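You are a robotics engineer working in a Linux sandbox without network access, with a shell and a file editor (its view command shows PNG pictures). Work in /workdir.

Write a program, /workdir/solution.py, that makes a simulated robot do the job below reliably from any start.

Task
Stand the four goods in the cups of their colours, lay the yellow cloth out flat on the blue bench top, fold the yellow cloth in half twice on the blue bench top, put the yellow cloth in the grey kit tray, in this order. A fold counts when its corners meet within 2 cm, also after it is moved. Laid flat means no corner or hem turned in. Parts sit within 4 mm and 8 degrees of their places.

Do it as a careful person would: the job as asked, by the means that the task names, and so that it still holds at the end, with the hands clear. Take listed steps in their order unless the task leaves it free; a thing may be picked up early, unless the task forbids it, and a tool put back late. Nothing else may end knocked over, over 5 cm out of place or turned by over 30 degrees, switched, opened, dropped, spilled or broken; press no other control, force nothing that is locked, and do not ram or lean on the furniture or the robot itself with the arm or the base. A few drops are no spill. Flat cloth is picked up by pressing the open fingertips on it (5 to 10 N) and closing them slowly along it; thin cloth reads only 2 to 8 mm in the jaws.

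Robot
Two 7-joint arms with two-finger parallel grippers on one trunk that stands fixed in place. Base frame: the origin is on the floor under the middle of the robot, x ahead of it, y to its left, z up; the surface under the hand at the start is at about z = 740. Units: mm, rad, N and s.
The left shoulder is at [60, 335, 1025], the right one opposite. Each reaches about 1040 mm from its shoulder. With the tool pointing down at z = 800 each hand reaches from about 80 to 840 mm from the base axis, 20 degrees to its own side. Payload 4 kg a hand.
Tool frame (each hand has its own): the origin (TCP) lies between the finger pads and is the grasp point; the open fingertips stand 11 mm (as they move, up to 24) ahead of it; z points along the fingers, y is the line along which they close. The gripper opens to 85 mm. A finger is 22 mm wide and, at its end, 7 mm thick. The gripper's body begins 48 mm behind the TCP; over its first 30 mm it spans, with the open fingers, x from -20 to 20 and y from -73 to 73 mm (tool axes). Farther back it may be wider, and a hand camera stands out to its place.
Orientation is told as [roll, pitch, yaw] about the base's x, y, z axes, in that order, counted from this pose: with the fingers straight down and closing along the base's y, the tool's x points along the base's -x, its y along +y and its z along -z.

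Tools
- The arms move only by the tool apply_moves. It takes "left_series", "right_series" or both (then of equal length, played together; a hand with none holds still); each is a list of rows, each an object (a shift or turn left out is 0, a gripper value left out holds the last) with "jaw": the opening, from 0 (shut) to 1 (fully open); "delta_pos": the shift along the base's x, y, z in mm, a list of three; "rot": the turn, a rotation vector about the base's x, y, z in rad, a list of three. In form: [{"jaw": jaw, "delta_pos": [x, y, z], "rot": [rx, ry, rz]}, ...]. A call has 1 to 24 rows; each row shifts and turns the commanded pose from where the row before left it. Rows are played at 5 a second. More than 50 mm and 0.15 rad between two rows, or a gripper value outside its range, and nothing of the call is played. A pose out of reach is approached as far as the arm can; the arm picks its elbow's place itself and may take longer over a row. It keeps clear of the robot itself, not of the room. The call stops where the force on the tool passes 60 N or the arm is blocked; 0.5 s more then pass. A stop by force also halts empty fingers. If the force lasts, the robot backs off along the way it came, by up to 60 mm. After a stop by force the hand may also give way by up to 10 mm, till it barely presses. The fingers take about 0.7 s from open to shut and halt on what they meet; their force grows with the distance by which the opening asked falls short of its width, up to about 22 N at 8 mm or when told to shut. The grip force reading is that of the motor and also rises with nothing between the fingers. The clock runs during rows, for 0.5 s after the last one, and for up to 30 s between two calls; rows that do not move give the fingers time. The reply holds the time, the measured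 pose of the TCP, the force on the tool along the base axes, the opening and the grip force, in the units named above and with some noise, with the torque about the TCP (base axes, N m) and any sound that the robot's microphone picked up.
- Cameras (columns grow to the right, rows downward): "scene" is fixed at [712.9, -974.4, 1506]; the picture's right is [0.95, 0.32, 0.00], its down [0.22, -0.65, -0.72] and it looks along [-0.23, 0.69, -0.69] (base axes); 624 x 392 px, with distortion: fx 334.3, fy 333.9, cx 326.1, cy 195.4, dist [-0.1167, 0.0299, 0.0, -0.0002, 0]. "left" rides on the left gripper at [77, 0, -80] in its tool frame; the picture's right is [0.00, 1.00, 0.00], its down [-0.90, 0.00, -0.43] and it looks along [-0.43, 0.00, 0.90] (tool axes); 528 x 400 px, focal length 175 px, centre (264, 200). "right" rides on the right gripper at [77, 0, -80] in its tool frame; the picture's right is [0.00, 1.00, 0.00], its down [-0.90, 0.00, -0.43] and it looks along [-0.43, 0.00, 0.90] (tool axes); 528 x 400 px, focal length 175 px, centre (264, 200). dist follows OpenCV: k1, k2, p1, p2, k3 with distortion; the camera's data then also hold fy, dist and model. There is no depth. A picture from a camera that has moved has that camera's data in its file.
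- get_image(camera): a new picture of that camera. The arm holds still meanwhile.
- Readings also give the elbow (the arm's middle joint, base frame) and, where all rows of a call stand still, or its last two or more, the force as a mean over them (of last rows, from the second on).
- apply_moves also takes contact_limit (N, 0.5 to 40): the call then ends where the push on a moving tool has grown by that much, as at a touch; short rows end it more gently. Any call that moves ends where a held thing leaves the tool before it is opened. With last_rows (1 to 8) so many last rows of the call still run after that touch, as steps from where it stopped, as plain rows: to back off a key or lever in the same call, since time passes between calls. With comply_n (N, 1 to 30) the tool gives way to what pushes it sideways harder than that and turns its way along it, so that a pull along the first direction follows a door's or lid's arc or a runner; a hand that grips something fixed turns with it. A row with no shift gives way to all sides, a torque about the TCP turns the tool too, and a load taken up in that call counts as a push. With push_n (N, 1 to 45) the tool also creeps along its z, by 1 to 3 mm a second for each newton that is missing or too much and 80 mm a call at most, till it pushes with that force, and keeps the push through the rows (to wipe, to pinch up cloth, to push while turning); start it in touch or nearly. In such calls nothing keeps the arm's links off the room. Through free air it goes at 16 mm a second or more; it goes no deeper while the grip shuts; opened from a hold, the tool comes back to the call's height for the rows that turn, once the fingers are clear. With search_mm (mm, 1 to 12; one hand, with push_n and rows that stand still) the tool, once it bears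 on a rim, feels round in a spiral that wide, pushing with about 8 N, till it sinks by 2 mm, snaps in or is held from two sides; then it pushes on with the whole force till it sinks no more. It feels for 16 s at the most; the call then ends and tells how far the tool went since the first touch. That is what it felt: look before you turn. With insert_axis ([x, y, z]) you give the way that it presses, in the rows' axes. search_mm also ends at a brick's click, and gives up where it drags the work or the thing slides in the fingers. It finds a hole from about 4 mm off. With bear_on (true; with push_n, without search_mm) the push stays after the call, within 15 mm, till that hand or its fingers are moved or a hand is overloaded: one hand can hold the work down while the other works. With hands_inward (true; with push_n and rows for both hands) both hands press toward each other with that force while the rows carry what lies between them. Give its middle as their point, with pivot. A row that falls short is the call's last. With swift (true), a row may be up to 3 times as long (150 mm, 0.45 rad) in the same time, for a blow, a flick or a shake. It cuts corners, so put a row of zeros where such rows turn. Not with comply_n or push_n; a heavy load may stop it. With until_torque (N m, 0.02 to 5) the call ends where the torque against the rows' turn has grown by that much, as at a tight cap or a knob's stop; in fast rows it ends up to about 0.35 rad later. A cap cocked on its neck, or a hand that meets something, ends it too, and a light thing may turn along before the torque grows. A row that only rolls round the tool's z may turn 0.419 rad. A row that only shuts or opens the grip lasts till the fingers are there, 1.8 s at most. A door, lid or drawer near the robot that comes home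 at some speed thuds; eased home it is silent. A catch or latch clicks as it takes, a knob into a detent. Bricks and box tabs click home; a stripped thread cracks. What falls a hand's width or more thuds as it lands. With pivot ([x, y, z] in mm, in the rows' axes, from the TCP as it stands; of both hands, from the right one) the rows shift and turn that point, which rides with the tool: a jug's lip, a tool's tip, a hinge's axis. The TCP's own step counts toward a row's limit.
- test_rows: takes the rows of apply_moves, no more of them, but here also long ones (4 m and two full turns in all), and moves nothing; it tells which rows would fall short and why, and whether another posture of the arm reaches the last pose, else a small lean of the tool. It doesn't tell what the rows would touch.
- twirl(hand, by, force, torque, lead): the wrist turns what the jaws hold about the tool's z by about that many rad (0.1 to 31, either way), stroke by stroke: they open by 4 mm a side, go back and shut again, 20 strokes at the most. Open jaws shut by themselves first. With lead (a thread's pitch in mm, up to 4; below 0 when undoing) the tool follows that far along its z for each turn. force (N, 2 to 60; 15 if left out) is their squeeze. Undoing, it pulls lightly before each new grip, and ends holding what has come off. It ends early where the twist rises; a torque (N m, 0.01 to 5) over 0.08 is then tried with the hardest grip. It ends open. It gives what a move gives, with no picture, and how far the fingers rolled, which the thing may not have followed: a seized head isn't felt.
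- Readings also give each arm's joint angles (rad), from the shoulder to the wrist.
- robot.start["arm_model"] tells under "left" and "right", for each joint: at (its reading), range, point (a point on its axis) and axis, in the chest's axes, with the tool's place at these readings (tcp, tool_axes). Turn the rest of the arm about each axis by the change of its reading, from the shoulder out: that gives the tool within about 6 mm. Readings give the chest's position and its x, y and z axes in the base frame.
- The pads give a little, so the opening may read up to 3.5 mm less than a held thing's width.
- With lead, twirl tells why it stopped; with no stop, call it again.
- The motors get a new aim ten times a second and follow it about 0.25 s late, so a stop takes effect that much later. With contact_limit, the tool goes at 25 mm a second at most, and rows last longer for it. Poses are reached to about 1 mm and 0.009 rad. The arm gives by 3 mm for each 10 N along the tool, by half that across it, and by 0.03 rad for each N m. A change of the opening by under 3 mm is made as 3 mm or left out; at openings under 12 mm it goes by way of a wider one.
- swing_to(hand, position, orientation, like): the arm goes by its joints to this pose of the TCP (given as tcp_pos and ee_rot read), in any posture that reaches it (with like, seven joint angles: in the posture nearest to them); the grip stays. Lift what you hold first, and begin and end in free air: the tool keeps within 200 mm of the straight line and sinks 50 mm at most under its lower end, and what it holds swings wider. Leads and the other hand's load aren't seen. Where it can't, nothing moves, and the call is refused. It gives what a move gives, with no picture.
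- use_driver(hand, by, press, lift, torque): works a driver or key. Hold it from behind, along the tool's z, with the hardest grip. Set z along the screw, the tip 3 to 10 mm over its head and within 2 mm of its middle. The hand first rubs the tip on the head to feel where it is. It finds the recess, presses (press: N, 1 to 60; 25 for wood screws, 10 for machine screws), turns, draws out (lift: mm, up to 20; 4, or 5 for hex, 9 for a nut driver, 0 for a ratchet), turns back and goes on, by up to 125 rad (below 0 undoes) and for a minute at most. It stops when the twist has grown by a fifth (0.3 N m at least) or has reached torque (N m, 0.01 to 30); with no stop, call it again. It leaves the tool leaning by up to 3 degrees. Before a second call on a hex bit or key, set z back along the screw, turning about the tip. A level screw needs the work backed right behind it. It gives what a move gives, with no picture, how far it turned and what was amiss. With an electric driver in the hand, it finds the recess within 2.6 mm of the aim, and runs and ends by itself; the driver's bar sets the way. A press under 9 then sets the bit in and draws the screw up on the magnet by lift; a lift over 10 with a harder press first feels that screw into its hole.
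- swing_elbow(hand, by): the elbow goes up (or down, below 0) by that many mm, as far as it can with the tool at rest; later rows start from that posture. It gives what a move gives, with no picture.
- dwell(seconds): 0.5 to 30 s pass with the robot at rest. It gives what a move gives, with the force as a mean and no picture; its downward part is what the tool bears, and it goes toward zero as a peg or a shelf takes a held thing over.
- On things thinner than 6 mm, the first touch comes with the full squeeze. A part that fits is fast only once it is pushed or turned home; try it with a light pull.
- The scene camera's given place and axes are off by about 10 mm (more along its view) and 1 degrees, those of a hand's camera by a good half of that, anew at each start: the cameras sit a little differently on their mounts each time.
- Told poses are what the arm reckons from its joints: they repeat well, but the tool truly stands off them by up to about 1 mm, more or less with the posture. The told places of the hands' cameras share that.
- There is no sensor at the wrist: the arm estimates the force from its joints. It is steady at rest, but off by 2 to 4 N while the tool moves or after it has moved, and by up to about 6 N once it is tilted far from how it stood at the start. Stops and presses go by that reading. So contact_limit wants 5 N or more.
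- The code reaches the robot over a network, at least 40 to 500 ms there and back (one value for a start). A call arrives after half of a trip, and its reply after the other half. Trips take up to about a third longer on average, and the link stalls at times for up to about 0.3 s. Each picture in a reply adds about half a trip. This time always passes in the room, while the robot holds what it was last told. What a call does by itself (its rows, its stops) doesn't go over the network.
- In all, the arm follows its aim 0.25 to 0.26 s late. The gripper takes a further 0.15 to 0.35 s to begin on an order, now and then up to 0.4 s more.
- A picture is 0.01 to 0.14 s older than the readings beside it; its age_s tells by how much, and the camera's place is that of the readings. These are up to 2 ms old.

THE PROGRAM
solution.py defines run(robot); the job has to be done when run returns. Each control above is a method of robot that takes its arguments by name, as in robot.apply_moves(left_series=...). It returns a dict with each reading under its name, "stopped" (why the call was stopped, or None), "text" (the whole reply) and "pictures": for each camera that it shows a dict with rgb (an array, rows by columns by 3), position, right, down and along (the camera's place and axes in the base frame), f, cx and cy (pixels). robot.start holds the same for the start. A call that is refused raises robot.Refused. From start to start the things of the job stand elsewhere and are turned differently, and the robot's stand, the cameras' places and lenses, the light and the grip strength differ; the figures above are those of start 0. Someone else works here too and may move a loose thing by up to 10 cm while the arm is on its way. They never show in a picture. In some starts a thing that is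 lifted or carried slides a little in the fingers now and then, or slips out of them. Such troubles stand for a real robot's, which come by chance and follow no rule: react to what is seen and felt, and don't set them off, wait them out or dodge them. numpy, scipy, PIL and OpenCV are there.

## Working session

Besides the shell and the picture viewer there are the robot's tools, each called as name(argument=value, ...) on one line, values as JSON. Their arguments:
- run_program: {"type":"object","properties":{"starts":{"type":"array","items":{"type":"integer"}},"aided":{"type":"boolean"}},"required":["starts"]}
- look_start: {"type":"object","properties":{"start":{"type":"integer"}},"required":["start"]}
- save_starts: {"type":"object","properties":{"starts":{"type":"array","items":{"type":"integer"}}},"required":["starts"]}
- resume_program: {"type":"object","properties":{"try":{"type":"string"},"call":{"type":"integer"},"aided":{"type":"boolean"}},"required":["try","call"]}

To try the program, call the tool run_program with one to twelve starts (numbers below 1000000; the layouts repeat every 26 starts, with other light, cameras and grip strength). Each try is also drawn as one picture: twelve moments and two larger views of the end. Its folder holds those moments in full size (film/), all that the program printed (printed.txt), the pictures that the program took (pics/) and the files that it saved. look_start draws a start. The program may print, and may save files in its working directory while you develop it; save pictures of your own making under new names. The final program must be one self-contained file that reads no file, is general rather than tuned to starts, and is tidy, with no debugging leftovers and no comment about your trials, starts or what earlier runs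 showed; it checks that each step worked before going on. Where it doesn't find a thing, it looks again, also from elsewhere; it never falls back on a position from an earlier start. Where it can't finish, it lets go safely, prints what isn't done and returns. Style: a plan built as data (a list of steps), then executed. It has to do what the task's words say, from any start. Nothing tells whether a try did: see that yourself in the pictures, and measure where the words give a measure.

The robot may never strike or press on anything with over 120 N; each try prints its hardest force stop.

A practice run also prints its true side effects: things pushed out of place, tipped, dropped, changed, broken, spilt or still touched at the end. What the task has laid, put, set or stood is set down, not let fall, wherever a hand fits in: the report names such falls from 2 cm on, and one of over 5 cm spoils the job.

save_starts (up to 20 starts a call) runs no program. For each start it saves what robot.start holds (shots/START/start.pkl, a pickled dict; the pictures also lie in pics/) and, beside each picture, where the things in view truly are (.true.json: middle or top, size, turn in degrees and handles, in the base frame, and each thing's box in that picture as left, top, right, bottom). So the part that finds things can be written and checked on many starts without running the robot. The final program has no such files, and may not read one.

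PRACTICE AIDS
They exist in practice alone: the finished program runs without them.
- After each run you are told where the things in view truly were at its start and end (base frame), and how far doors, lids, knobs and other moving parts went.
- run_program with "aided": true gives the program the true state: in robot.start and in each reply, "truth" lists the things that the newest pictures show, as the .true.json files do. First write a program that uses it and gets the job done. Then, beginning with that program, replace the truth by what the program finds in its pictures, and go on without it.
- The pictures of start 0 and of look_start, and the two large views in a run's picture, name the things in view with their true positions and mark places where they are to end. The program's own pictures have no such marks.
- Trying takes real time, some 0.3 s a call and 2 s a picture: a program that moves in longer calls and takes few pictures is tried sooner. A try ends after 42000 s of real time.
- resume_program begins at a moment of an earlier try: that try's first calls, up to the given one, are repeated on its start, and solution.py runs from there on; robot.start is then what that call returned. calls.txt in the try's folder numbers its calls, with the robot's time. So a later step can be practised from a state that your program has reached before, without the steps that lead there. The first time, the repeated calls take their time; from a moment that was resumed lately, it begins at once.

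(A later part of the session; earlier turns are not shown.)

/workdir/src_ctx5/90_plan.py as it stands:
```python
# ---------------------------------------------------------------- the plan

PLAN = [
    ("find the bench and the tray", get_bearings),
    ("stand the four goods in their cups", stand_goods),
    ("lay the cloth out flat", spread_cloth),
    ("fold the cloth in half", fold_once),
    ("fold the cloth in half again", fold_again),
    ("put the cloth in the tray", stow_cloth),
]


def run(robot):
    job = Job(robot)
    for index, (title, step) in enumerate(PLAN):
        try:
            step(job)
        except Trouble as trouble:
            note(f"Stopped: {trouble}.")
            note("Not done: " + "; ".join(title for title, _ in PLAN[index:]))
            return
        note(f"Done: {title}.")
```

```bash
cd /workdir; cat src/72_cloth_hands.py
```

```text
# ---------------------------------------------------------------- handling the cloth

# The fingers close across the yaw, from the opening, while the hand shifts by the level vector draw.
# The hand leans away from the other one by the splay.
Grip = namedtuple("Grip", "xy yaw opening draw splay", defaults=(np.zeros(2), 0.0))
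# A place on the hands' way: the middle between them, their height, the heading from the right hand to the left one,
# and how many mm a row they go there.
Stop = namedtuple("Stop", "middle height heading step", defaults=(25,))


class Lay(namedtuple("Lay", "stops direction over_edge")):
    """The way on which hanging cloth is laid down, the direction in which it is pulled at the end,
    and whether it is drawn over the bench's edge."""

    @property
    def end(self):
        return self.stops[-1].middle

    @property
    def heading(self):
        return self.stops[-1].heading


STAND_FRONT = 160.0    # the robot's own stand reaches this far ahead
PUSH = 7.0             # newtons with which the fingertips press on the cloth

PARKED = {"left": Pose(np.array([470.0, 360.0, 950.0]), tool(np.pi), JAW_MAX),
          "right": Pose(np.array([460.0, -450.0, 950.0]), tool(-2.6), JAW_MAX)}
RETREATS = {"left": [(0, 0, 0), (-170, 10, 50), (130, 10, 200)], "right": [(0, 0, 0), (-100, -260, 30)]}


def reaching(hand, tip, yaw, jaw=0.0, splay=np.zeros(2), level=False, closest=279.0):
    """The pose with the fingertips at tip, leant from or toward the shoulder as far as the arm requires;
    if level, only in the way that keeps both fingertips at one height."""
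    outward = unit((tip - SHOULDER[hand])[:2]) if posture(hand, tip, FINGERS_DOWN).span > 450 else along(np.pi)
    if level:
        outward = along(yaw) * np.copysign(1.0, along(yaw) @ outward)
    poses = []
    for lean in np.arange(0.0, 0.6 if level else 1.2, 0.04):
        rot = tool(yaw, 0.0, splay + lean * outward)
        pose = Pose(tip - rot[:, 2] * fingertip(jaw), rot, jaw)
        arm = posture(hand, pose.pos, rot)
        slack = min(714 - arm.span, arm.span - closest, 200 * (1.88 - arm.bend), 200 * (arm.bend - 0.33))
        if slack > 0:
            return pose
        poses.append((slack - 20 * lean, pose))
    return max(poses, key=lambda option: option[0])[1]


def slant(pose):
    return float(np.arccos(np.clip(-pose.rot[2, 2], -1, 1)))


def overhead(xy, distance):
    """A pose from which the left hand's camera sees what lies round xy, clear of its own fingers."""
    outward = xy - SHOULDER["left"][:2]
    xy = xy + max(380 - norm(outward), 0) * unit(outward)
    for lean in np.arange(0.0, 0.7, 0.05):
        rot = tool(np.pi, 0.0, lean * unit(outward))
        pose = Pose(at(xy, BENCH_Z) - rot @ np.array([77 - 0.1 * distance, 0, distance - 80]), rot, JAW_MAX)
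        if ease("left", pose.pos, rot) > 0:
            break
    return pose


def look_at_cloth(job, label="seen"):
    """Find the whole outline of the cloth, first where it is expected and then along the bench."""
    job.unwind()
    bench, xy, outline = job.bench, job.cloth_place, None
    places = [np.array([(bench.near + bench.far) / 2 - 60, bench.left - y]) for y in (300, 550, 750)]
    for distance in (420, 460, 500, 500, 500, 500):
        xy = np.clip(xy, [300, -200], [720, bench.left - 200])
        job.shift(with_parked({"left": overhead(xy, distance)}))
        outline, whole = trace_cloth(job.look("left"))
        if whole or not outline and not places:
            break
        xy = outline.middle if outline else places.pop(0)
    if not outline:
        raise Trouble("the cloth was not found")
    job.cloth, job.cloth_place = outline, outline.middle
    debug_tell(job, label, job.cloth)


def cloth_room(job, points):
    """How far points lie inside the part of the bench where the hands can work on the cloth."""
    cups = np.array([job.tray.cup(colour) for colour in CUPS])
    to_cups = np.linalg.norm(points[..., None, :] - cups, axis=-1).min(-1)
    return np.min([(job.bench.margins(points) - [20, 60, 12, 130]).min(-1), job.tray.distance(points) - 40, to_cups - 95], 0)


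def clearance(job, poses):
    """How far the hands in these poses stay from the tray, the goods and the walls, less a margin."""
    points = job.obstacles()
    return min(min(hand_gap(pose, points[np.linalg.norm(points - pose.pos, axis=1) < 220]), job.wall_gap(pose) - 10) - 8
               for pose in poses)


def plan_landings(job, angles, span, width, length, travels, signs=(1, -1), wish=None):
    """Lays with these headings that have room on the bench, those that are easiest to reach first. They pull the
    cloth along while lowering it, at first so gently that the bench draws its lower edge back. The function wish
    adds costs for the places where they might end."""
    bench = job.bench
    ends = np.stack(np.meshgrid(np.arange(max(bench.near, 255), bench.far, 10.0), np.arange(-200, 420, 10.0)), -1).reshape(-1, 2)
    border = np.array([(a, b) for a in np.linspace(0, 1, 6) for b in np.linspace(-0.5, 0.5, 5) if a in (0, 1) or abs(b) == 0.5])
    options = []
    for angle, sign, travel in itertools.product(angles, signs, travels):
        line, direction = along(angle), sign * across(along(angle))
        # The cloth's lower edge first touches the bench some way after the start.
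        swept = ends[:, None] + (15 - border[:, :1] * (0.9 * travel + 15)) * direction + border[:, 1:] * width * line
        cost = 4 * np.maximum(-cloth_room(job, swept).min(1), 0) + 0.6 * (max(travels) - travel) + 100 * abs(angle - angles[0])
        for hand, (back, most) in itertools.product(HANDS, ((0, 690), (0.8 * travel, 760), (travel, 820))):
            tips = ends - back * direction + SIDE[hand] * span / 2 * line
            distance = np.linalg.norm(tips - SHOULDER[hand][:2], axis=1)
            cost += (0.5 * np.maximum(distance - most, 0) + 0.03 * distance) * (1 if span else 0.3)
            cost += 0.5 * np.maximum(400 - distance, 0) + 2 * np.maximum(260 - tips[:, 0], 0)
            cost += 4 * np.maximum(138 - bench.margins(tips)[:, 1], 0)
        if wish:
            cost += wish(ends, direction)
        knee = 0.7 * length
        bend = min(1.15 * knee, 0.62 * travel)
        way = [(travel, length + 15, 40), (bend, knee, 25), ((bend + 25) / 2, knee / 2 + 14, 25), (25, 25, 25), (0, 11, 15)]
        stops = [Stop(ends[cost.argmin()] - back * direction, height, angle, step) for back, height, step in way]
        options.append((cost.min(), Lay(stops, direction, False)))
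    return [lay for _, lay in sorted(options, key=lambda option: option[0])]


def plan_drags(job, width, length, margins):
    """Lays that lower the cloth in front of the bench and draw it up over the edge, which keeps it taut all the way,
    until it lies a margin inside."""
    near, lays = job.bench.near, []
    drop = near - min(50.0, (near - STAND_FRONT) / 2)
    swept = np.array([(x, y) for x in np.linspace(near + 20, near + length + 30, 10) for y in (-width / 2, width / 2)])
    lanes = [y for y in np.arange(0.0, 400, 10) if cloth_room(job, swept + [0, y]).min() > -10]
    for y, margin in itertools.product(lanes[:7:6], margins):
        end = near + length + margin
        way = [(drop, length + 15, 40), (drop, length - 50, 25), (near - 5, 30, 30), (end - 15, 16, 20), (end, 11, 20)]
        lays.append(Lay([Stop(np.array([x, y]), height, np.pi / 2, step) for x, height, step in way], along(0.0), True))
    return lays


class Hold:
    """Grips for one hand or both, and the poses in which the hands carry the cloth by them."""

    def __init__(self, grips):
        self.grips, self.slack = grips, 0.0
        tips = {hand: grip.xy + grip.draw for hand, grip in grips.items()}
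        line = tips["left"] - tips["right"] if len(grips) == 2 else np.zeros(2)
        self.middle, self.span = np.mean(list(tips.values()), 0), norm(line)
        self.heading = np.pi / 2 + wrap(heading(line) - np.pi / 2)

    def poses(self, stop, wider=0.0):
        reach = (self.span + self.slack + wider) / 2 * along(stop.heading)
        return {hand: reaching(hand, at(stop.middle + SIDE[hand] * reach, BENCH_Z + stop.height),
                               grip.yaw + stop.heading - self.heading, 0.0,
                               -SIDE[hand] * grip.splay * along(stop.heading), level=stop.height < 28)
                for hand, grip in self.grips.items()}

    def leg(self, stop, wider=0.0):
        return {**self.poses(stop, wider), "step": stop.step}

    def open_poses(self, height):
        return {hand: reaching(hand, at(grip.xy, BENCH_Z + height), grip.yaw, grip.opening,
                               -SIDE[hand] * grip.splay * along(self.heading), level=True)
                for hand, grip in self.grips.items()}

    def comfort(self, job, lay):
        """How well the arms can take these grips and make the lay with them; below 0 they cannot."""
        first, taken = lay.stops[0], self.open_poses(5)
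        aloft = [self.poses(Stop((self.middle + first.middle) / 2, 150, (self.heading + first.heading) / 2)),
                 self.poses(first._replace(height=200))]
        low = [self.poses(stop) for stop in lay.stops if stop.height <= 30]
        comforts = [ease(hand, pose.pos, pose.rot) for poses in [taken] + low for hand, pose in poses.items()]
        comforts += [3 * clearance(job, poses.values()) for poses in (taken, aloft[1], low[0], low[-1])]
        comforts += [roll_room(hand, [poses[hand] for poses in [taken] + aloft + low]) for hand in self.grips]
        if len(self.grips) == 2:
            others = [hovering(taken), self.poses(Stop(self.middle, 60, self.heading))]
            comforts += [2 * arm_gap(poses) for poses in [taken, low[0], low[-1]] + aloft + others]
        return min(comforts) + 0.02 * np.minimum(comforts, 150).mean()


def best_hold(job, grips, lays_for):
    """Share two grips out to the hands, or give one to the left, and turn each hand the way that suits it best.
    Returns the hold, the first of its lays that the arms can make, and their comfort."""
    options = []
    for order in itertools.permutations(grips):
        hold = Hold(dict(zip(HANDS, order)))
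        if abs(hold.heading - np.pi / 2) > 1.9:
            continue
        flipped = [Hold({hand: grip._replace(yaw=grip.yaw + flip) for hand, grip, flip in zip(HANDS, order, flips)})
                  for flips in itertools.product((0, np.pi), repeat=len(grips))]
        for lay in lays_for(hold)[:8]:
            options.append(max(((each, lay, each.comfort(job, lay)) for each in flipped), key=lambda option: option[2]))
            if options[-1][2] > 0:
                break
    return max(options, key=lambda option: (option[2] > 0 and option[1].over_edge, option[2]))


def holding(job):
    return [hand for hand in HANDS if 0.7 < job.arms.opening(hand) < 18]


def hovering(poses):
    """The poses raised over the goods, with the hands a little farther apart."""
    return {hand: pose._replace(pos=pose.pos + [0, 30 * SIDE[hand] * (len(poses) - 1), 145]) for hand, pose in poses.items()}


def with_parked(poses, *later):
    """These poses, and for a hand that has none a place out of the other's way, also at its later poses."""
    def gap(parked):
        return min(70.0, *(arm_gap({**parked, **each}) for low in (poses, *later) for each in (low, hovering(low))))

    places = [{hand: PARKED[hand]._replace(pos=PARKED[hand].pos + retreat)}
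              for hand in HANDS if hand not in poses for retreat in RETREATS[hand]]
    return {**max(places, key=gap, default={}), **poses}


def lower_hands(job, poses):
    job.go({hand: pose._replace(pos=pose.pos + 40 * UP) for hand, pose in poses.items()},
           {**{hand: pose._replace(pos=pose.pos + 11 * np.sin(slant(pose)) * UP) for hand, pose in poses.items()}, "step": 15})


def approach(job, poses, *later):
    """Bring the hands from above to just over these poses, and park a hand that has none."""
    job.shift({**with_parked(poses, *later), **hovering(poses)})
    lower_hands(job, poses)


def pinch(job, hold, push=PUSH):
    approach(job, hold.open_poses(5 + (TRAY_FLOOR_Z - BENCH_Z) * (job.tray.distance(hold.middle) < 0)))
    return gather(job, hold.grips, push)


def push_reading(job, hands, push):
    """What the hands, which touch nothing now, will read when they press with at least this force."""
    return push + float(np.clip(max(job.arms.force(hand)[2] for hand in hands), 0, 3))


def gather(job, grips, push):
    """Press the open fingertips on the cloth and close them along it. Returns whether all grips took;
    if not, the hands let go."""
    arms, push = job.arms, push_reading(job, grips, push)
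    rows = int(np.ceil(max(grip.opening for grip in grips.values()) / 13))
    if arms.move(*({hand: Pose(arms.pos(hand) + share * at(grip.draw, 0.0), None, (1 - share) * grip.opening)
                    for hand, grip in grips.items()} for share in np.minimum(np.arange(rows + 3) / rows, 1)), push_n=push):
        arms.move({**{hand: Pose(jaw=0.0) for hand in grips}, "rows": 4}, push_n=push)
    debug("pinched", [arms.opening(hand) for hand in grips], [round(arms.tip(hand)[2]) for hand in grips])
    if set(holding(job)) >= set(grips):
        return True
    open_hands(job, {hand: -at(grip.draw, 0.0)[:2] for hand, grip in grips.items()}, 50.0)
    return False


def hang_and_lay(job, hold, lay):
    """Lift the cloth until it hangs free, and lay it down."""
    first = lay.stops[0]
    legs = [hold.leg(Stop(hold.middle, 27, hold.heading), -hold.slack)]
    for share in np.linspace(0, 1, 5)[1:]:
        stop = Stop(hold.middle + share ** 2 * (first.middle - hold.middle), 50 + (first.height - 50) * min(1.5 * share, 1),
                    hold.heading + share * (first.heading - hold.heading), first.step)
        legs.append(hold.leg(stop, (share - 1) * hold.slack))
    job.overhang = lay.over_edge
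    for part in (legs + [{"rows": 4}], map(hold.leg, lay.stops[1:])):
        job.go(*part)
        if set(holding(job)) != set(hold.grips):
            raise Trouble("the cloth slipped out of the fingers")
    job.overhang = False


def open_hands(job, shifts, opening):
    """Open the fingers while the hands shift by their level vectors, and lift them off."""
    here = {hand: job.arms.pos(hand) for hand in shifts}
    legs = [{hand: Pose(here[hand] + share * at(shift, 0.0), None, share * opening) for hand, shift in shifts.items()}
            for share in (1 / 3, 2 / 3, 1, 1)]
    job.go(*legs)
    job.draw_back({**{hand: Pose(here[hand] + at(1.3 * shift, 70.0)) for hand, shift in shifts.items()}, "step": 24})


def free_hands(job):
    """Set down whatever cloth the hands still hold, where the bench is clear, and open them."""
    hands = holding(job)
    empty = [hand for hand in HANDS if hand not in hands]
    if empty:
        job.arms.move({hand: Pose(jaw=45.0) for hand in empty}, {}, {hand: job.rise(hand)[hand] for hand in empty})
    if hands:
        job.arms.move({"left": Pose(), **{hand: PARKED[hand] for hand in empty}})
        hold = Hold({hand: Grip(job.arms.tip(hand)[:2], yaw_of(job.arms.rot(hand)), 0.0, splay=0.15) for hand in hands})
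        height = max(job.arms.tip(hands[0])[2] - BENCH_Z, 250.0 * job.overhang)
        if height > 70:
            lay = plan_landings(job, [np.pi / 2], 200, 300, height, [300], [1])[0]
            job.arms.move(*(hold.leg(stop._replace(heading=hold.heading)) for stop in [Stop(hold.middle, height, 0.0)] + lay.stops))
        open_hands(job, {hand: np.zeros(2) for hand in hands}, 45.0)
    job.overhang = False
    job.unwind()
```

```bash
cd /workdir && cat src/10_head.py src/90_plan.py exp/dbg.py dev/fs.py; ls -la runs/097_start1*/ | head -120
```

```text
"""Stand four goods in their cups, spread a cloth, fold it twice and lay it in the tray.

Lengths are in mm and angles in rad, in the robot's base frame unless said otherwise.
The job is the list PLAN at the end of this file; run() works through it.
"""
import contextlib
import itertools
from collections import namedtuple
from functools import cached_property

import cv2
import numpy as np
from scipy.ndimage import gaussian_filter1d, map_coordinates, minimum_filter1d
from scipy.optimize import least_squares
from scipy.spatial.transform import Rotation

HANDS = ("left", "right")
SIDE = {"left": 1.0, "right": -1.0}
UP = np.array([0.0, 0.0, 1.0])
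BENCH_Z = 740.0


class Trouble(Exception):
    """A step cannot go on as planned."""


class Spoilt(Trouble):
    """The cloth has lost its shape and has to be spread anew."""


def note(*words):
    """Tell how the job is going."""
    print(*words)


def norm(v):
    return float(np.linalg.norm(v))


def unit(v):
    v = np.asarray(v, float)
    return v / max(norm(v), 1e-9)


def wrap(angle):
    return (angle + np.pi) % (2 * np.pi) - np.pi


def heading(v):
    return float(np.arctan2(v[1], v[0]))


def along(angle):
    return np.array([np.cos(angle), np.sin(angle)])


def across(v):
    """A level vector turned a quarter turn to the left."""
    return np.array([-v[1], v[0]])


def turned(v, angle):
    """Level vectors (one or many) turned to the left."""
    return np.asarray(v, float) @ np.array([along(angle), across(along(angle))])


def at(xy, z):
    """Level coordinates (one point or many) raised to a height."""
    xy = np.asarray(xy, float)[..., :2]
    return np.concatenate([xy, np.broadcast_to(np.asarray(z, float)[..., None], xy.shape[:-1] + (1,))], -1)


def turn(rotvec):
    return Rotation.from_rotvec(rotvec).as_matrix()
# ---------------------------------------------------------------- the plan

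def stand_clear(job):
    """Check that the goods still stand in their cups, and take the hands away."""
    check_cups(job)
    if len(job.seated) < len(GOODS):
        stand_goods(job)
    job.shift(PARKED)


def leave_cloth(job):
    free_hands(job)
    look_at_cloth(job)


# After trouble in a step, the hands let go by its release and it is tried again; if the cloth is spoilt,
# the plan goes on so many steps back.
Step = namedtuple("Step", "title action release back tries")

PLAN = [
    Step("find the bench and the tray", get_bearings, Job.unwind, back=0, tries=2),
    Step("stand the four goods in their cups", stand_goods, free_carrier, back=0, tries=3),
    Step("lay the cloth out flat", spread_cloth, free_hands, back=0, tries=2),
    Step("fold the cloth in half", fold_once, leave_cloth, back=1, tries=7),
    Step("fold the cloth in half again", fold_again, leave_cloth, back=2, tries=6),
    Step("put the cloth in the tray", stow_cloth, leave_cloth, back=3, tries=5),
    Step("check the tray and stand clear", stand_clear, free_carrier, back=0, tries=2),
]


def run(robot):
    job, index, failures = Job(robot), 0, [0] * len(PLAN)
    while index < len(PLAN):
        step = PLAN[index]
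        try:
            step.action(job)
            note(f"Done: {step.title}.")
            index += 1
        except Trouble as trouble:
            note(f"Could not {step.title}: {trouble}.")
            with contextlib.suppress(Trouble):
                step.release(job)
            failures[index] += 1
            if failures[index] == step.tries:
                with contextlib.suppress(Trouble):
                    job.shift(PARKED)
                note("Not done: " + "; ".join(step.title for step in PLAN[index:]) + ".")
                return
            index -= step.back if isinstance(trouble, Spoilt) else 0
# ======== dev helpers for the cloth stage
import os
_LIMIT = 1400
VAR = dict(slide=6.0, bitel=20.0, gap=13.0, inset=18.0, flopz=0.0, closest=256.0, leftz=4.0, rest=-15.0, pushes=(7.0, 11.0, 15.0), bite=23.0, slack=1.0, splay=0.7, flop=40.0, trip=5.0, lee=8.0, pics=True)
def truth(job):
    for e in _LOG[::-1]:
        for t in e[1].get('truth') or []:
            if 'own_corners' in t: return t
def debug_tell(job, label, outline=None):
    t = truth(job)
    if not t: note(label, 'call', len(_LOG) - 1); return
    c = np.array(t['own_corners'])
    d = [norm(c[k] - c[(k + 1) % 4]) for k in range(4)] + [norm(c[0] - c[2]), norm(c[1] - c[3])]
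    note(label, 'call', len(_LOG) - 1, c.astype(int).tolist(), np.round(d).astype(int).tolist(), 'open', t['lies_open'], 'top', t['top_z'], 'err %.0f/%.0f' % (max(d), max(norm((a - b)[:2]) for a in c for b in c)))
def debug_look(job, hands, label):
    t = truth(job); a = job.arms
    if t:
        c = np.array(t['own_corners']); c = c[np.argsort(c[:, 2])]
        note('res', label, 'call', len(_LOG), 'rel', (c - a.tip('right')).round().astype(int).tolist(), 'jaws', a.opening('right'), a.opening('left'), 'tip', a.tip('right').round(), 'F', a.force('right').round())
    if VAR['pics']:
        for h in hands.split(): job.look(h)
def debug_corner(job, k, gap):
    note('corner', len(_LOG) - 1, k, gap)
def debug_hold(hold, lay, kind='fold'):
    note('hold', len(_LOG) - 1, {h: [*np.round(g.xy, 1).tolist(), round(float(g.yaw), 2), g.opening] for h, g in hold.grips.items()}, 'span', hold.span, 'lay', lay.end, lay.direction, round(norm(lay.end - lay.stops[0].middle)), kind, 'slack', hold.slack, 'drag' if lay.over_edge else 'land')
def debug_stroke(poses, push=0):
    note('stroke', [[(p.pos + p.rot[:, 2] * fingertip(0.0))[:2].round().astype(int).tolist() for p in path] for path in poses.values()], 'comfort', 0, [round(slant(p[0]), 2) for p in poses.values()])
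def soft_goods(job):
    try: stand_goods(job)
    except Trouble as t: note('goods failed', t); free_carrier(job)
PLAN[1] = PLAN[1]._replace(action=soft_goods)
# usage: fs.py NNN : the fold stages of each start, compactly
import sys,re,glob
for d in sorted(glob.glob(f'/workdir/runs/{sys.argv[1]}_start*')):
    s=''; t=0; n=0
    for l in open(d+'/dbg.txt'):
        m=re.match(r'(\d+) t(\d+)',l)
        if m: n,t=m[1],m[2]
        m=re.match(r'## (folded|turned|stowed) call (\d+) .*\]\] \[(.*?)\] open (\S+) top (\d+).* err (\d+)/(\d+)',l)
        if m:
            D=sorted(eval(m[3])); v='%d,%d'%tuple(D[:2]) if float(m[4])>0.38 else m[6]+'/'+m[7]
            s+=f" {dict(folded='F',turned='t',stowed='S')[m[1]]}{m[2] if m[1]!='turned' else ''}[{v}]"
        m=re.match(r'## res taken .* jaws (\S+) (\S+)',l)
        if m: s+=' j%.1f'%float(m[1])
        if l.startswith('## Done: lay'): s+=f'\n    t{t} flat'
        if l.startswith('## Done: stand'): s+=f' goods t{t}'
        if l.startswith('## Done: check'): s+=f' END t{t}'
        if l.startswith('## Could not') or l.startswith('## goods failed'): s+=f" !{n}:"+l.split(': ',1)[-1].strip()[:38].replace('the ','')
        if 'Error' in l and 'dev time' not in l: s+=' '+l.strip()
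    print(d.split('_start')[1],s)
runs/097_start130/:
total 1312
drwxr-xr-x   2 agent agent    4096 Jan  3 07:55 .
drwxr-xr-x 240 agent agent   12288 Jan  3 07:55 ..
-rw-r--r--   1 agent agent   13576 Jan  1  1970 calls.txt
-rw-r--r--   1 agent agent   65296 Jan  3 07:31 dbg.txt
-rw-r--r--   1 agent agent 1089856 Jan  1  1970 film.png
-rw-r--r--   1 agent agent     745 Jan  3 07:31 job.pkl
-rw-r--r--   1 agent agent       6 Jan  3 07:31 printed.txt
-rw-r--r--   1 agent agent  139715 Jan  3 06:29 solution.py

runs/097_start131/:
total 1524
drwxr-xr-x   2 agent agent    4096 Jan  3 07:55 .
drwxr-xr-x 240 agent agent   12288 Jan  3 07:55 ..
-rw-r--r--   1 agent agent   16832 Jan  1  1970 calls.txt
-rw-r--r--   1 agent agent   75871 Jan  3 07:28 dbg.txt
-rw-r--r--   1 agent agent 1296072 Jan  1  1970 film.png
-rw-r--r--   1 agent agent     745 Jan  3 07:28 job.pkl
-rw-r--r--   1 agent agent       0 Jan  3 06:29 printed.txt
-rw-r--r--   1 agent agent  139715 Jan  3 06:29 solution.py

runs/097_start132/:
total 1468
drwxr-xr-x   2 agent agent    4096 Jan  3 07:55 .
drwxr-xr-x 240 agent agent   12288 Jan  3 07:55 ..
-rw-r--r--   1 agent agent   15740 Jan  1  1970 calls.txt
-rw-r--r--   1 agent agent   74113 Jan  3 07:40 dbg.txt
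-rw-r--r--   1 agent agent 1240803 Jan  1  1970 film.png
-rw-r--r--   1 agent agent     745 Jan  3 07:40 job.pkl
-rw-r--r--   1 agent agent       6 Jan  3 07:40 printed.txt
-rw-r--r--   1 agent agent  139715 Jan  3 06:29 solution.py

runs/097_start133/:
total 1456
drwxr-xr-x   2 agent agent    4096 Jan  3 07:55 .
drwxr-xr-x 240 agent agent   12288 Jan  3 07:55 ..
-rw-r--r--   1 agent agent   16122 Jan  1  1970 calls.txt
-rw-r--r--   1 agent agent   76292 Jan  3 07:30 dbg.txt
-rw-r--r--   1 agent agent 1225755 Jan  1  1970 film.png
-rw-r--r--   1 agent agent     745 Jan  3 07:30 job.pkl
-rw-r--r--   1 agent agent       6 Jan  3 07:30 printed.txt
-rw-r--r--   1 agent agent  139715 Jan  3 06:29 solution.py

runs/097_start134/:
total 1504
drwxr-xr-x   2 agent agent    4096 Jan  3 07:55 .
drwxr-xr-x 240 agent agent   12288 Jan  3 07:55 ..
-rw-r--r--   1 agent agent   14642 Jan  1  1970 calls.txt
-rw-r--r--   1 agent agent   74594 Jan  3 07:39 dbg.txt
-rw-r--r--   1 agent agent 1276501 Jan  1  1970 film.png
-rw-r--r--   1 agent agent     745 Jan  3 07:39 job.pkl
-rw-r--r--   1 agent agent       6 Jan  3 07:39 printed.txt
-rw-r--r--   1 agent agent  139715 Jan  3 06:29 solution.py

runs/097_start135/:
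total 1456
drwxr-xr-x   2 agent agent    4096 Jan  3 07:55 .
drwxr-xr-x 240 agent agent   12288 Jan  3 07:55 ..
-rw-r--r--   1 agent agent   16224 Jan  1  1970 calls.txt
-rw-r--r--   1 agent agent   74745 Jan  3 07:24 dbg.txt
-rw-r--r--   1 agent agent 1229522 Jan  1  1970 film.png
-rw-r--r--   1 agent agent     745 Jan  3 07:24 job.pkl
-rw-r--r--   1 agent agent       0 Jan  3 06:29 printed.txt
-rw-r--r--   1 agent agent  139715 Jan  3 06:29 solution.py

runs/097_start136/:
total 1448
drwxr-xr-x   2 agent agent    4096 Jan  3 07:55 .
drwxr-xr-x 240 agent agent   12288 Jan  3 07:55 ..
-rw-r--r--   1 agent agent   15496 Jan  1  1970 calls.txt
-rw-r--r--   1 agent agent   73803 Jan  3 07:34 dbg.txt
-rw-r--r--   1 agent agent 1218062 Jan  1  1970 film.png
-rw-r--r--   1 agent agent     745 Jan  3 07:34 job.pkl
-rw-r--r--   1 agent agent       6 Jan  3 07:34 printed.txt
-rw-r--r--   1 agent agent  139715 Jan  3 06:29 solution.py

runs/097_start137/:
total 1580
drwxr-xr-x   2 agent agent    4096 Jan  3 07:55 .
drwxr-xr-x 240 agent agent   12288 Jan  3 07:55 ..
-rw-r--r--   1 agent agent   16252 Jan  1  1970 calls.txt
-rw-r--r--   1 agent agent   73376 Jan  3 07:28 dbg.txt
-rw-r--r--   1 agent agent 1356096 Jan  1  1970 film.png
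-rw-r--r--   1 agent agent     745 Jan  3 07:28 job.pkl
-rw-r--r--   1 agent agent       6 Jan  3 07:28 printed.txt
-rw-r--r--   1 agent agent  139715 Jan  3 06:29 solution.py

runs/097_start138/:
total 1384
drwxr-xr-x   2 agent agent    4096 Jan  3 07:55 .
drwxr-xr-x 240 agent agent   12288 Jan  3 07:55 ..
-rw-r--r--   1 agent agent   15141 Jan  1  1970 calls.txt
-rw-r--r--   1 agent agent   73463 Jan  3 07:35 dbg.txt
-rw-r--r--   1 agent agent 1157812 Jan  1  1970 film.png
-rw-r--r--   1 agent agent     745 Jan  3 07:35 job.pkl
-rw-r--r--   1 agent agent       6 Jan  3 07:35 printed.txt
-rw-r--r--   1 agent agent  139715 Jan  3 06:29 solution.py

runs/097_start139/:
total 1348
drwxr-xr-x   2 agent agent    4096 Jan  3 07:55 .
drwxr-xr-x 240 agent agent   12288 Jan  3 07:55 ..
-rw-r--r--   1 agent agent   15122 Jan  1  1970 calls.txt
-rw-r--r--   1 agent agent   71966 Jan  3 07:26 dbg.txt
-rw-r--r--   1 agent agent 1119687 Jan  1  1970 film.png
-rw-r--r--   1 agent agent     745 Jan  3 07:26 job.pkl
-rw-r--r--   1 agent agent       6 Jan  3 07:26 printed.txt
-rw-r--r--   1 agent agent  139715 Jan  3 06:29 solution.py

runs/097_start141/:
total 1384
drwxr-xr-x   2 agent agent    4096 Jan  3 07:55 .
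drwxr-xr-x 240 agent agent   12288 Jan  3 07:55 ..
-rw-r--r--   1 agent agent    8258 Jan  1  1970 calls.txt
-rw-r--r--   1 agent agent   35549 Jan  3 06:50 dbg.txt
-rw-r--r--   1 agent agent 1202066 Jan  1  1970 film.png
-rw-r--r--   1 agent agent     745 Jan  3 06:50 job.pkl
-rw-r--r--   1 agent agent       0 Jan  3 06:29 printed.txt
-rw-r--r--   1 agent agent  139715 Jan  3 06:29 solution.py
```

```bash
cd /workdir && ls -la runs/*/log.pkl 2>/dev/null | awk '{print $5, $9}' | tail -40; du -sh runs shots; python3 dev/fs.py 097; python3 dev/fs.py 079; cat dev/hook.py; nproc; free -g
```

```text
7046372 runs/056_start103/log.pkl
6409071 runs/057_start103/log.pkl
6409084 runs/058_start103/log.pkl
3850206 runs/059_start103/log.pkl
1307776 runs/060_start103/log.pkl
4495287 runs/061_start103/log.pkl
7081496 runs/062_start103/log.pkl
7046661 runs/063_start103/log.pkl
7687777 runs/064_start103/log.pkl
5782402 runs/065_start103/log.pkl
1927676 runs/066_start103/log.pkl
5170315 runs/067_start103/log.pkl
5143137 runs/068_start103/log.pkl
3211633 runs/069_start106/log.pkl
5145386 runs/070_start106/log.pkl
5786744 runs/071_start106/log.pkl
5159524 runs/072_start106/log.pkl
6431391 runs/073_start106/log.pkl
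11046012 runs/074_start106/log.pkl
6623156 runs/075_start106/log.pkl
11779000 runs/076_start106/log.pkl
5927279 runs/077_start106/log.pkl
11169063 runs/078_start106/log.pkl
5778899 runs/080_start127/log.pkl
6448012 runs/081_start127/log.pkl
7090712 runs/082_start127/log.pkl
7184053 runs/083_start127/log.pkl
6469410 runs/084_start127/log.pkl
5975150 runs/085_start127/log.pkl
13751365 runs/086_start127/log.pkl
7807095 runs/087_start127/log.pkl
8474898 runs/088_start127/log.pkl
9122127 runs/089_start127/log.pkl
1303286 runs/090_start122/log.pkl
1306903 runs/091_start122/log.pkl
1306914 runs/092_start122/log.pkl
14404994 runs/093_start122/log.pkl
5791082 runs/094_start122/log.pkl
6430056 runs/095_start122/log.pkl
6419361 runs/096_start122/log.pkl
2.4G	runs
73M	shots
130  goods t408
    t640 flat F324[10,15] t[11,14] t[12,14] j2.4 !362:stopped in row 16 (left hand): hel !389:folds are uneven.
131  goods t170
    t294 flat F205[5,8] t[5,9] t[6,8] j2.5 !269:fingers missed crease. j2.5 F313[30/30] !312:folds are uneven.
    t1127 flat F590[7,14] t[7,12] t[7,18] j2.8 F648[18/12] t[18/14] t[20/11] t[21/9] j4.0 S711[20/14] END t1398
132  goods t197
    t797 flat F416[15,20] t[15,20] t[15,20] j2.5 F473[20/17] t[22/19] t[21/19] j4.5 S530[34/30] !529:folds are uneven.
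133  goods t201
    t403 flat F250[5,21] t[6,21] t[9,22] j3.6 F318[31/31] t[32/32] t[32/32] j3.6 S369[41/41] !368:folds are uneven.
134  goods t198
    t952 flat F448[15,18] t[12,19] t[18,25] j2.4 F503[54/54] !502:folds are uneven.
135  goods t143
    t723 flat F393[6,13] t[6,13] t[8,13] j2.4 F448[42/42] !447:folds are uneven.
    t1114 flat F574[6,13] t[5,12] t[7,12] j2.4 F630[18/18] t[19/19] t[20/19] j4.1 S686[27/26] END t1352
136  goods t145
    t348 flat F208[3,9] t[4,8] t[3,9] j2.3 !265:fingers missed crease. j2.7 !329:fingers missed crease. !353:folds are uneven.
    t999 flat F497[19,28] t[20,27] t[20,27] j1.9 !541:fingers missed corner. t[20,28] !578:folds are uneven.
137  !389:spray bottle, air blower goods t516
138  goods t167
    t314 flat F204[11,25] t[11,26] t[12,25] j2.3 F256[29/29] t[30/30] t[30/29] j4.0 S311[37/37] !310:folds are uneven.
139  goods t210
    t411 flat F231[9,12] t[9,12] t[9,11] j2.7 F290[16/16] t[15/15] t[15/15] j4.1 S341[20/19] !340:folds are uneven.
    t957 flat F457[17,17] t[17,17] t[17,17] j2.4 F520[36/36] !519:folds are uneven.
141  goods t228
    t388 flat F252[3,4] t[2,4] t[2,4] j2.3 F304[15/10] t[15/11] t[14/13] j4.4 S357[17/17] END t630
142  goods t197
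    t450 flat F276[8,10] t[9,9] t[9,10] j2.6 F335[15/11] t[17/17] t[16/13] j5.6 S390[29/29] !389:cloth is not all in tray.
    t1330 flat F641[5,12] t[6,13] t[6,23]
117  goods t224
    t466 flat F252[10,12] t[10,13] t[11,12] t[9,12] t[8,12] !284:folds are uneven.
    t1133 flat F529[8,20] t[7,19] t[18,20] t[17,19] t[16,20] !558:folds are uneven.
118  goods t217
    t379 flat !209:fingers missed cloth.
    t434 flat F239[3,10] t[4,10] t[6,10] j2.4 F283[15/14] t[17/16] t[20/16] j2.8 S322[264/264] !321:cloth is not all in tray.
    t1331 flat F602[6,11] t[6,12] t[11,21] j2.4 F648[27/25] t[29/28] t[31/29] j1.6 S687[104,115] !686:cloth is not all in tray.
119  goods t220
    t915 flat !440:fingers missed cloth.
    t982 flat F470[3,9] t[2,10] t[2,9] !491:fingers missed crease. !499:fingers missed crease. !507:fingers missed crease. !515:fingers missed crease. !523:fingers missed crease. !531:fingers missed crease.
120  goods t146
    t499 flat F279[7,7] t[7,8] t[7,22] j2.9 !308:stopped in row 15 (left hand): hel !335:folds are uneven.
    t1056 flat F533[4,15] t[4,15] t[5,16] t[5,19] t[5,18] j2.6 F599[20/19] t[16/15] t[18/16] j4.5 S638[18/18] END t1320
121  goods t183
    t530 flat F275[4,8] t[4,9] t[4,12] j2.9 !298:stopped in row 7 (left hand): held !308:folds are uneven.
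    t880 flat !405:fingers missed cloth.
    t952 flat F444[17,26] t[15,28] t[17,27] j2.6 F493[70/69] !492:folds are uneven.
    t1367 flat F623[13,16] t[13,16] !633:folds are uneven.
122  goods t162
    t533 flat F277[11,17] t[11,13] t[12,14] j2.3 F331[19/13] t[18/12] t[21/9] j3.3 S371[24/23] END t780
123  goods t139
    t347 flat F211[3,8] t[3,7] t[3,8] j2.4 F260[13/9] t[14/11] t[15/11] j4.0 S303[15/15] !302:folds are uneven.
    t1588 flat
124  goods t180
    t421 flat F239[8,13] t[8,13] t[9,14] j2.6 !269:stopped in row 11 (left hand): hel !279:folds are uneven.
    t798 flat F387[5,10] t[6,10] t[6,10] j2.6 F435[17/17] t[17/16] t[28/16] j4.5 S478[19/19] END t1038
125  goods t140
    t511 flat F266[7,8] t[7,7] t[8,8] t[8,12] j2.8 F320[17/16] t[18/16] t[19/16] j4.1 S363[18/18] !362:folds are uneven.
    t1417 flat F666[4,11] t[4,12] t[5,12] t[5,11] j2.4 F714[15/15] t[13/13] t[17/13] j4.1
126  goods t204
    t352 flat F197[6,10] t[7,10] t[9,12] j2.2 F243[18/17] t[17/17] t[17/16] j3.3 S285[14/13] !284:folds are uneven.
127  goods t130
    t776 flat !374:fingers missed cloth.
    t812 flat F397[2,4] t[2,5] t[2,6] !425:fingers missed crease. !437:fingers missed crease. t[2,7] t[3,7] !469:fingers missed crease. !481:fingers missed crease. !493:fingers missed crease. !505:fingers missed crease.
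140  goods t383
    t744 flat F388[3,4] t[3,4] t[3,6] j2.3 F437[19/9] t[17/9] t[27/11] t[21/9] j2.8 S485[209/208] !484:cloth is not all in tray.
    t1281 flat F607[5,8] t[3,8] t[3,8] j2.3 F663[7/7] t[8/8] t[9/8] j3.7 S702[12/11] !701:folds are uneven.
# ======== dev only
import pickle as _pk, time as _tm, traceback as _tb
np.set_printoptions(precision=2, suppress=True, linewidth=220)
_f = open('dbg.txt', 'w'); _LOG = []
def _fmt(x):
    if isinstance(x, (float, np.floating)): return '%.2f' % x
    if isinstance(x, (Tray, Bench)): return str(np.array(x))
    return str(x)
def debug(*a): print('   ', *map(_fmt, a), file=_f, flush=True)
def note(*a): print('##', *map(_fmt, a), file=_f, flush=True)
class _Rec:
    def __init__(s, r): s._r = r; s.start = r.start; s.Refused = r.Refused; _LOG.append(('start', r.start, {}))
    def __getattr__(s, n):
        def f(**k):
            t = _tm.time(); r = getattr(s._r, n)(**k); _LOG.append((n, r, k))
            o = {a: b for a, b in k.items() if 'series' not in a}
            if 'left_tcp_pos' in r:
                hs = [h for h in HANDS if h + '_series' in k or k.get('hand') == h]
                print(len(_LOG) - 1, 't%.1f' % r['t'], n if n != 'apply_moves' else 'mv%d' % len(k[hs[0] + '_series']), o or '',
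                      *['%s%s w%.1f F%s e%d' % (h[0], np.round(r[h + '_tcp_pos']).astype(int).tolist(), r[h + '_gripper_width'], np.round(r[h + '_contact_force']).astype(int).tolist(), r[h + '_elbow'][1]) for h in hs],
                      r['stopped'] or '', *[f'{a}: {b}' for a, b in r.items() if 'reach' in a or 'sound' in a or 'heard' in a], file=_f, flush=True)
            else: print(len(_LOG) - 1, n, o, file=_f, flush=True)
            if r.get('t', 0) > globals().get('_LIMIT', 1e9): raise RuntimeError('dev time limit')
            return r
        return f
_run = run
_JOBS = []; _init0 = Job.__init__
def _init1(self, robot): _JOBS.append(self); _init0(self, robot)
Job.__init__ = _init1
def run(robot):
    t = _tm.time()
    try: _run(_Rec(robot))
    except Exception: print(_tb.format_exc(), file=_f, flush=True); print('CRASH')
    finally:
        print('wall %.0f cpu %.0f' % (_tm.time() - t, _tm.process_time()), file=_f, flush=True)
        _pk.dump(_LOG, open('log.pkl', 'wb'))
        j = _JOBS[0]
        _pk.dump(dict(cams={h: vars(c) for h, c in j.cameras.items()}, bench=tuple(j.bench), tray=tuple(j.tray)), open('job.pkl', 'wb'))
2
               total        used        free      shared  buff/cache   available
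Mem:               3           0           3           0           0           3
Swap:              0           0           0
```

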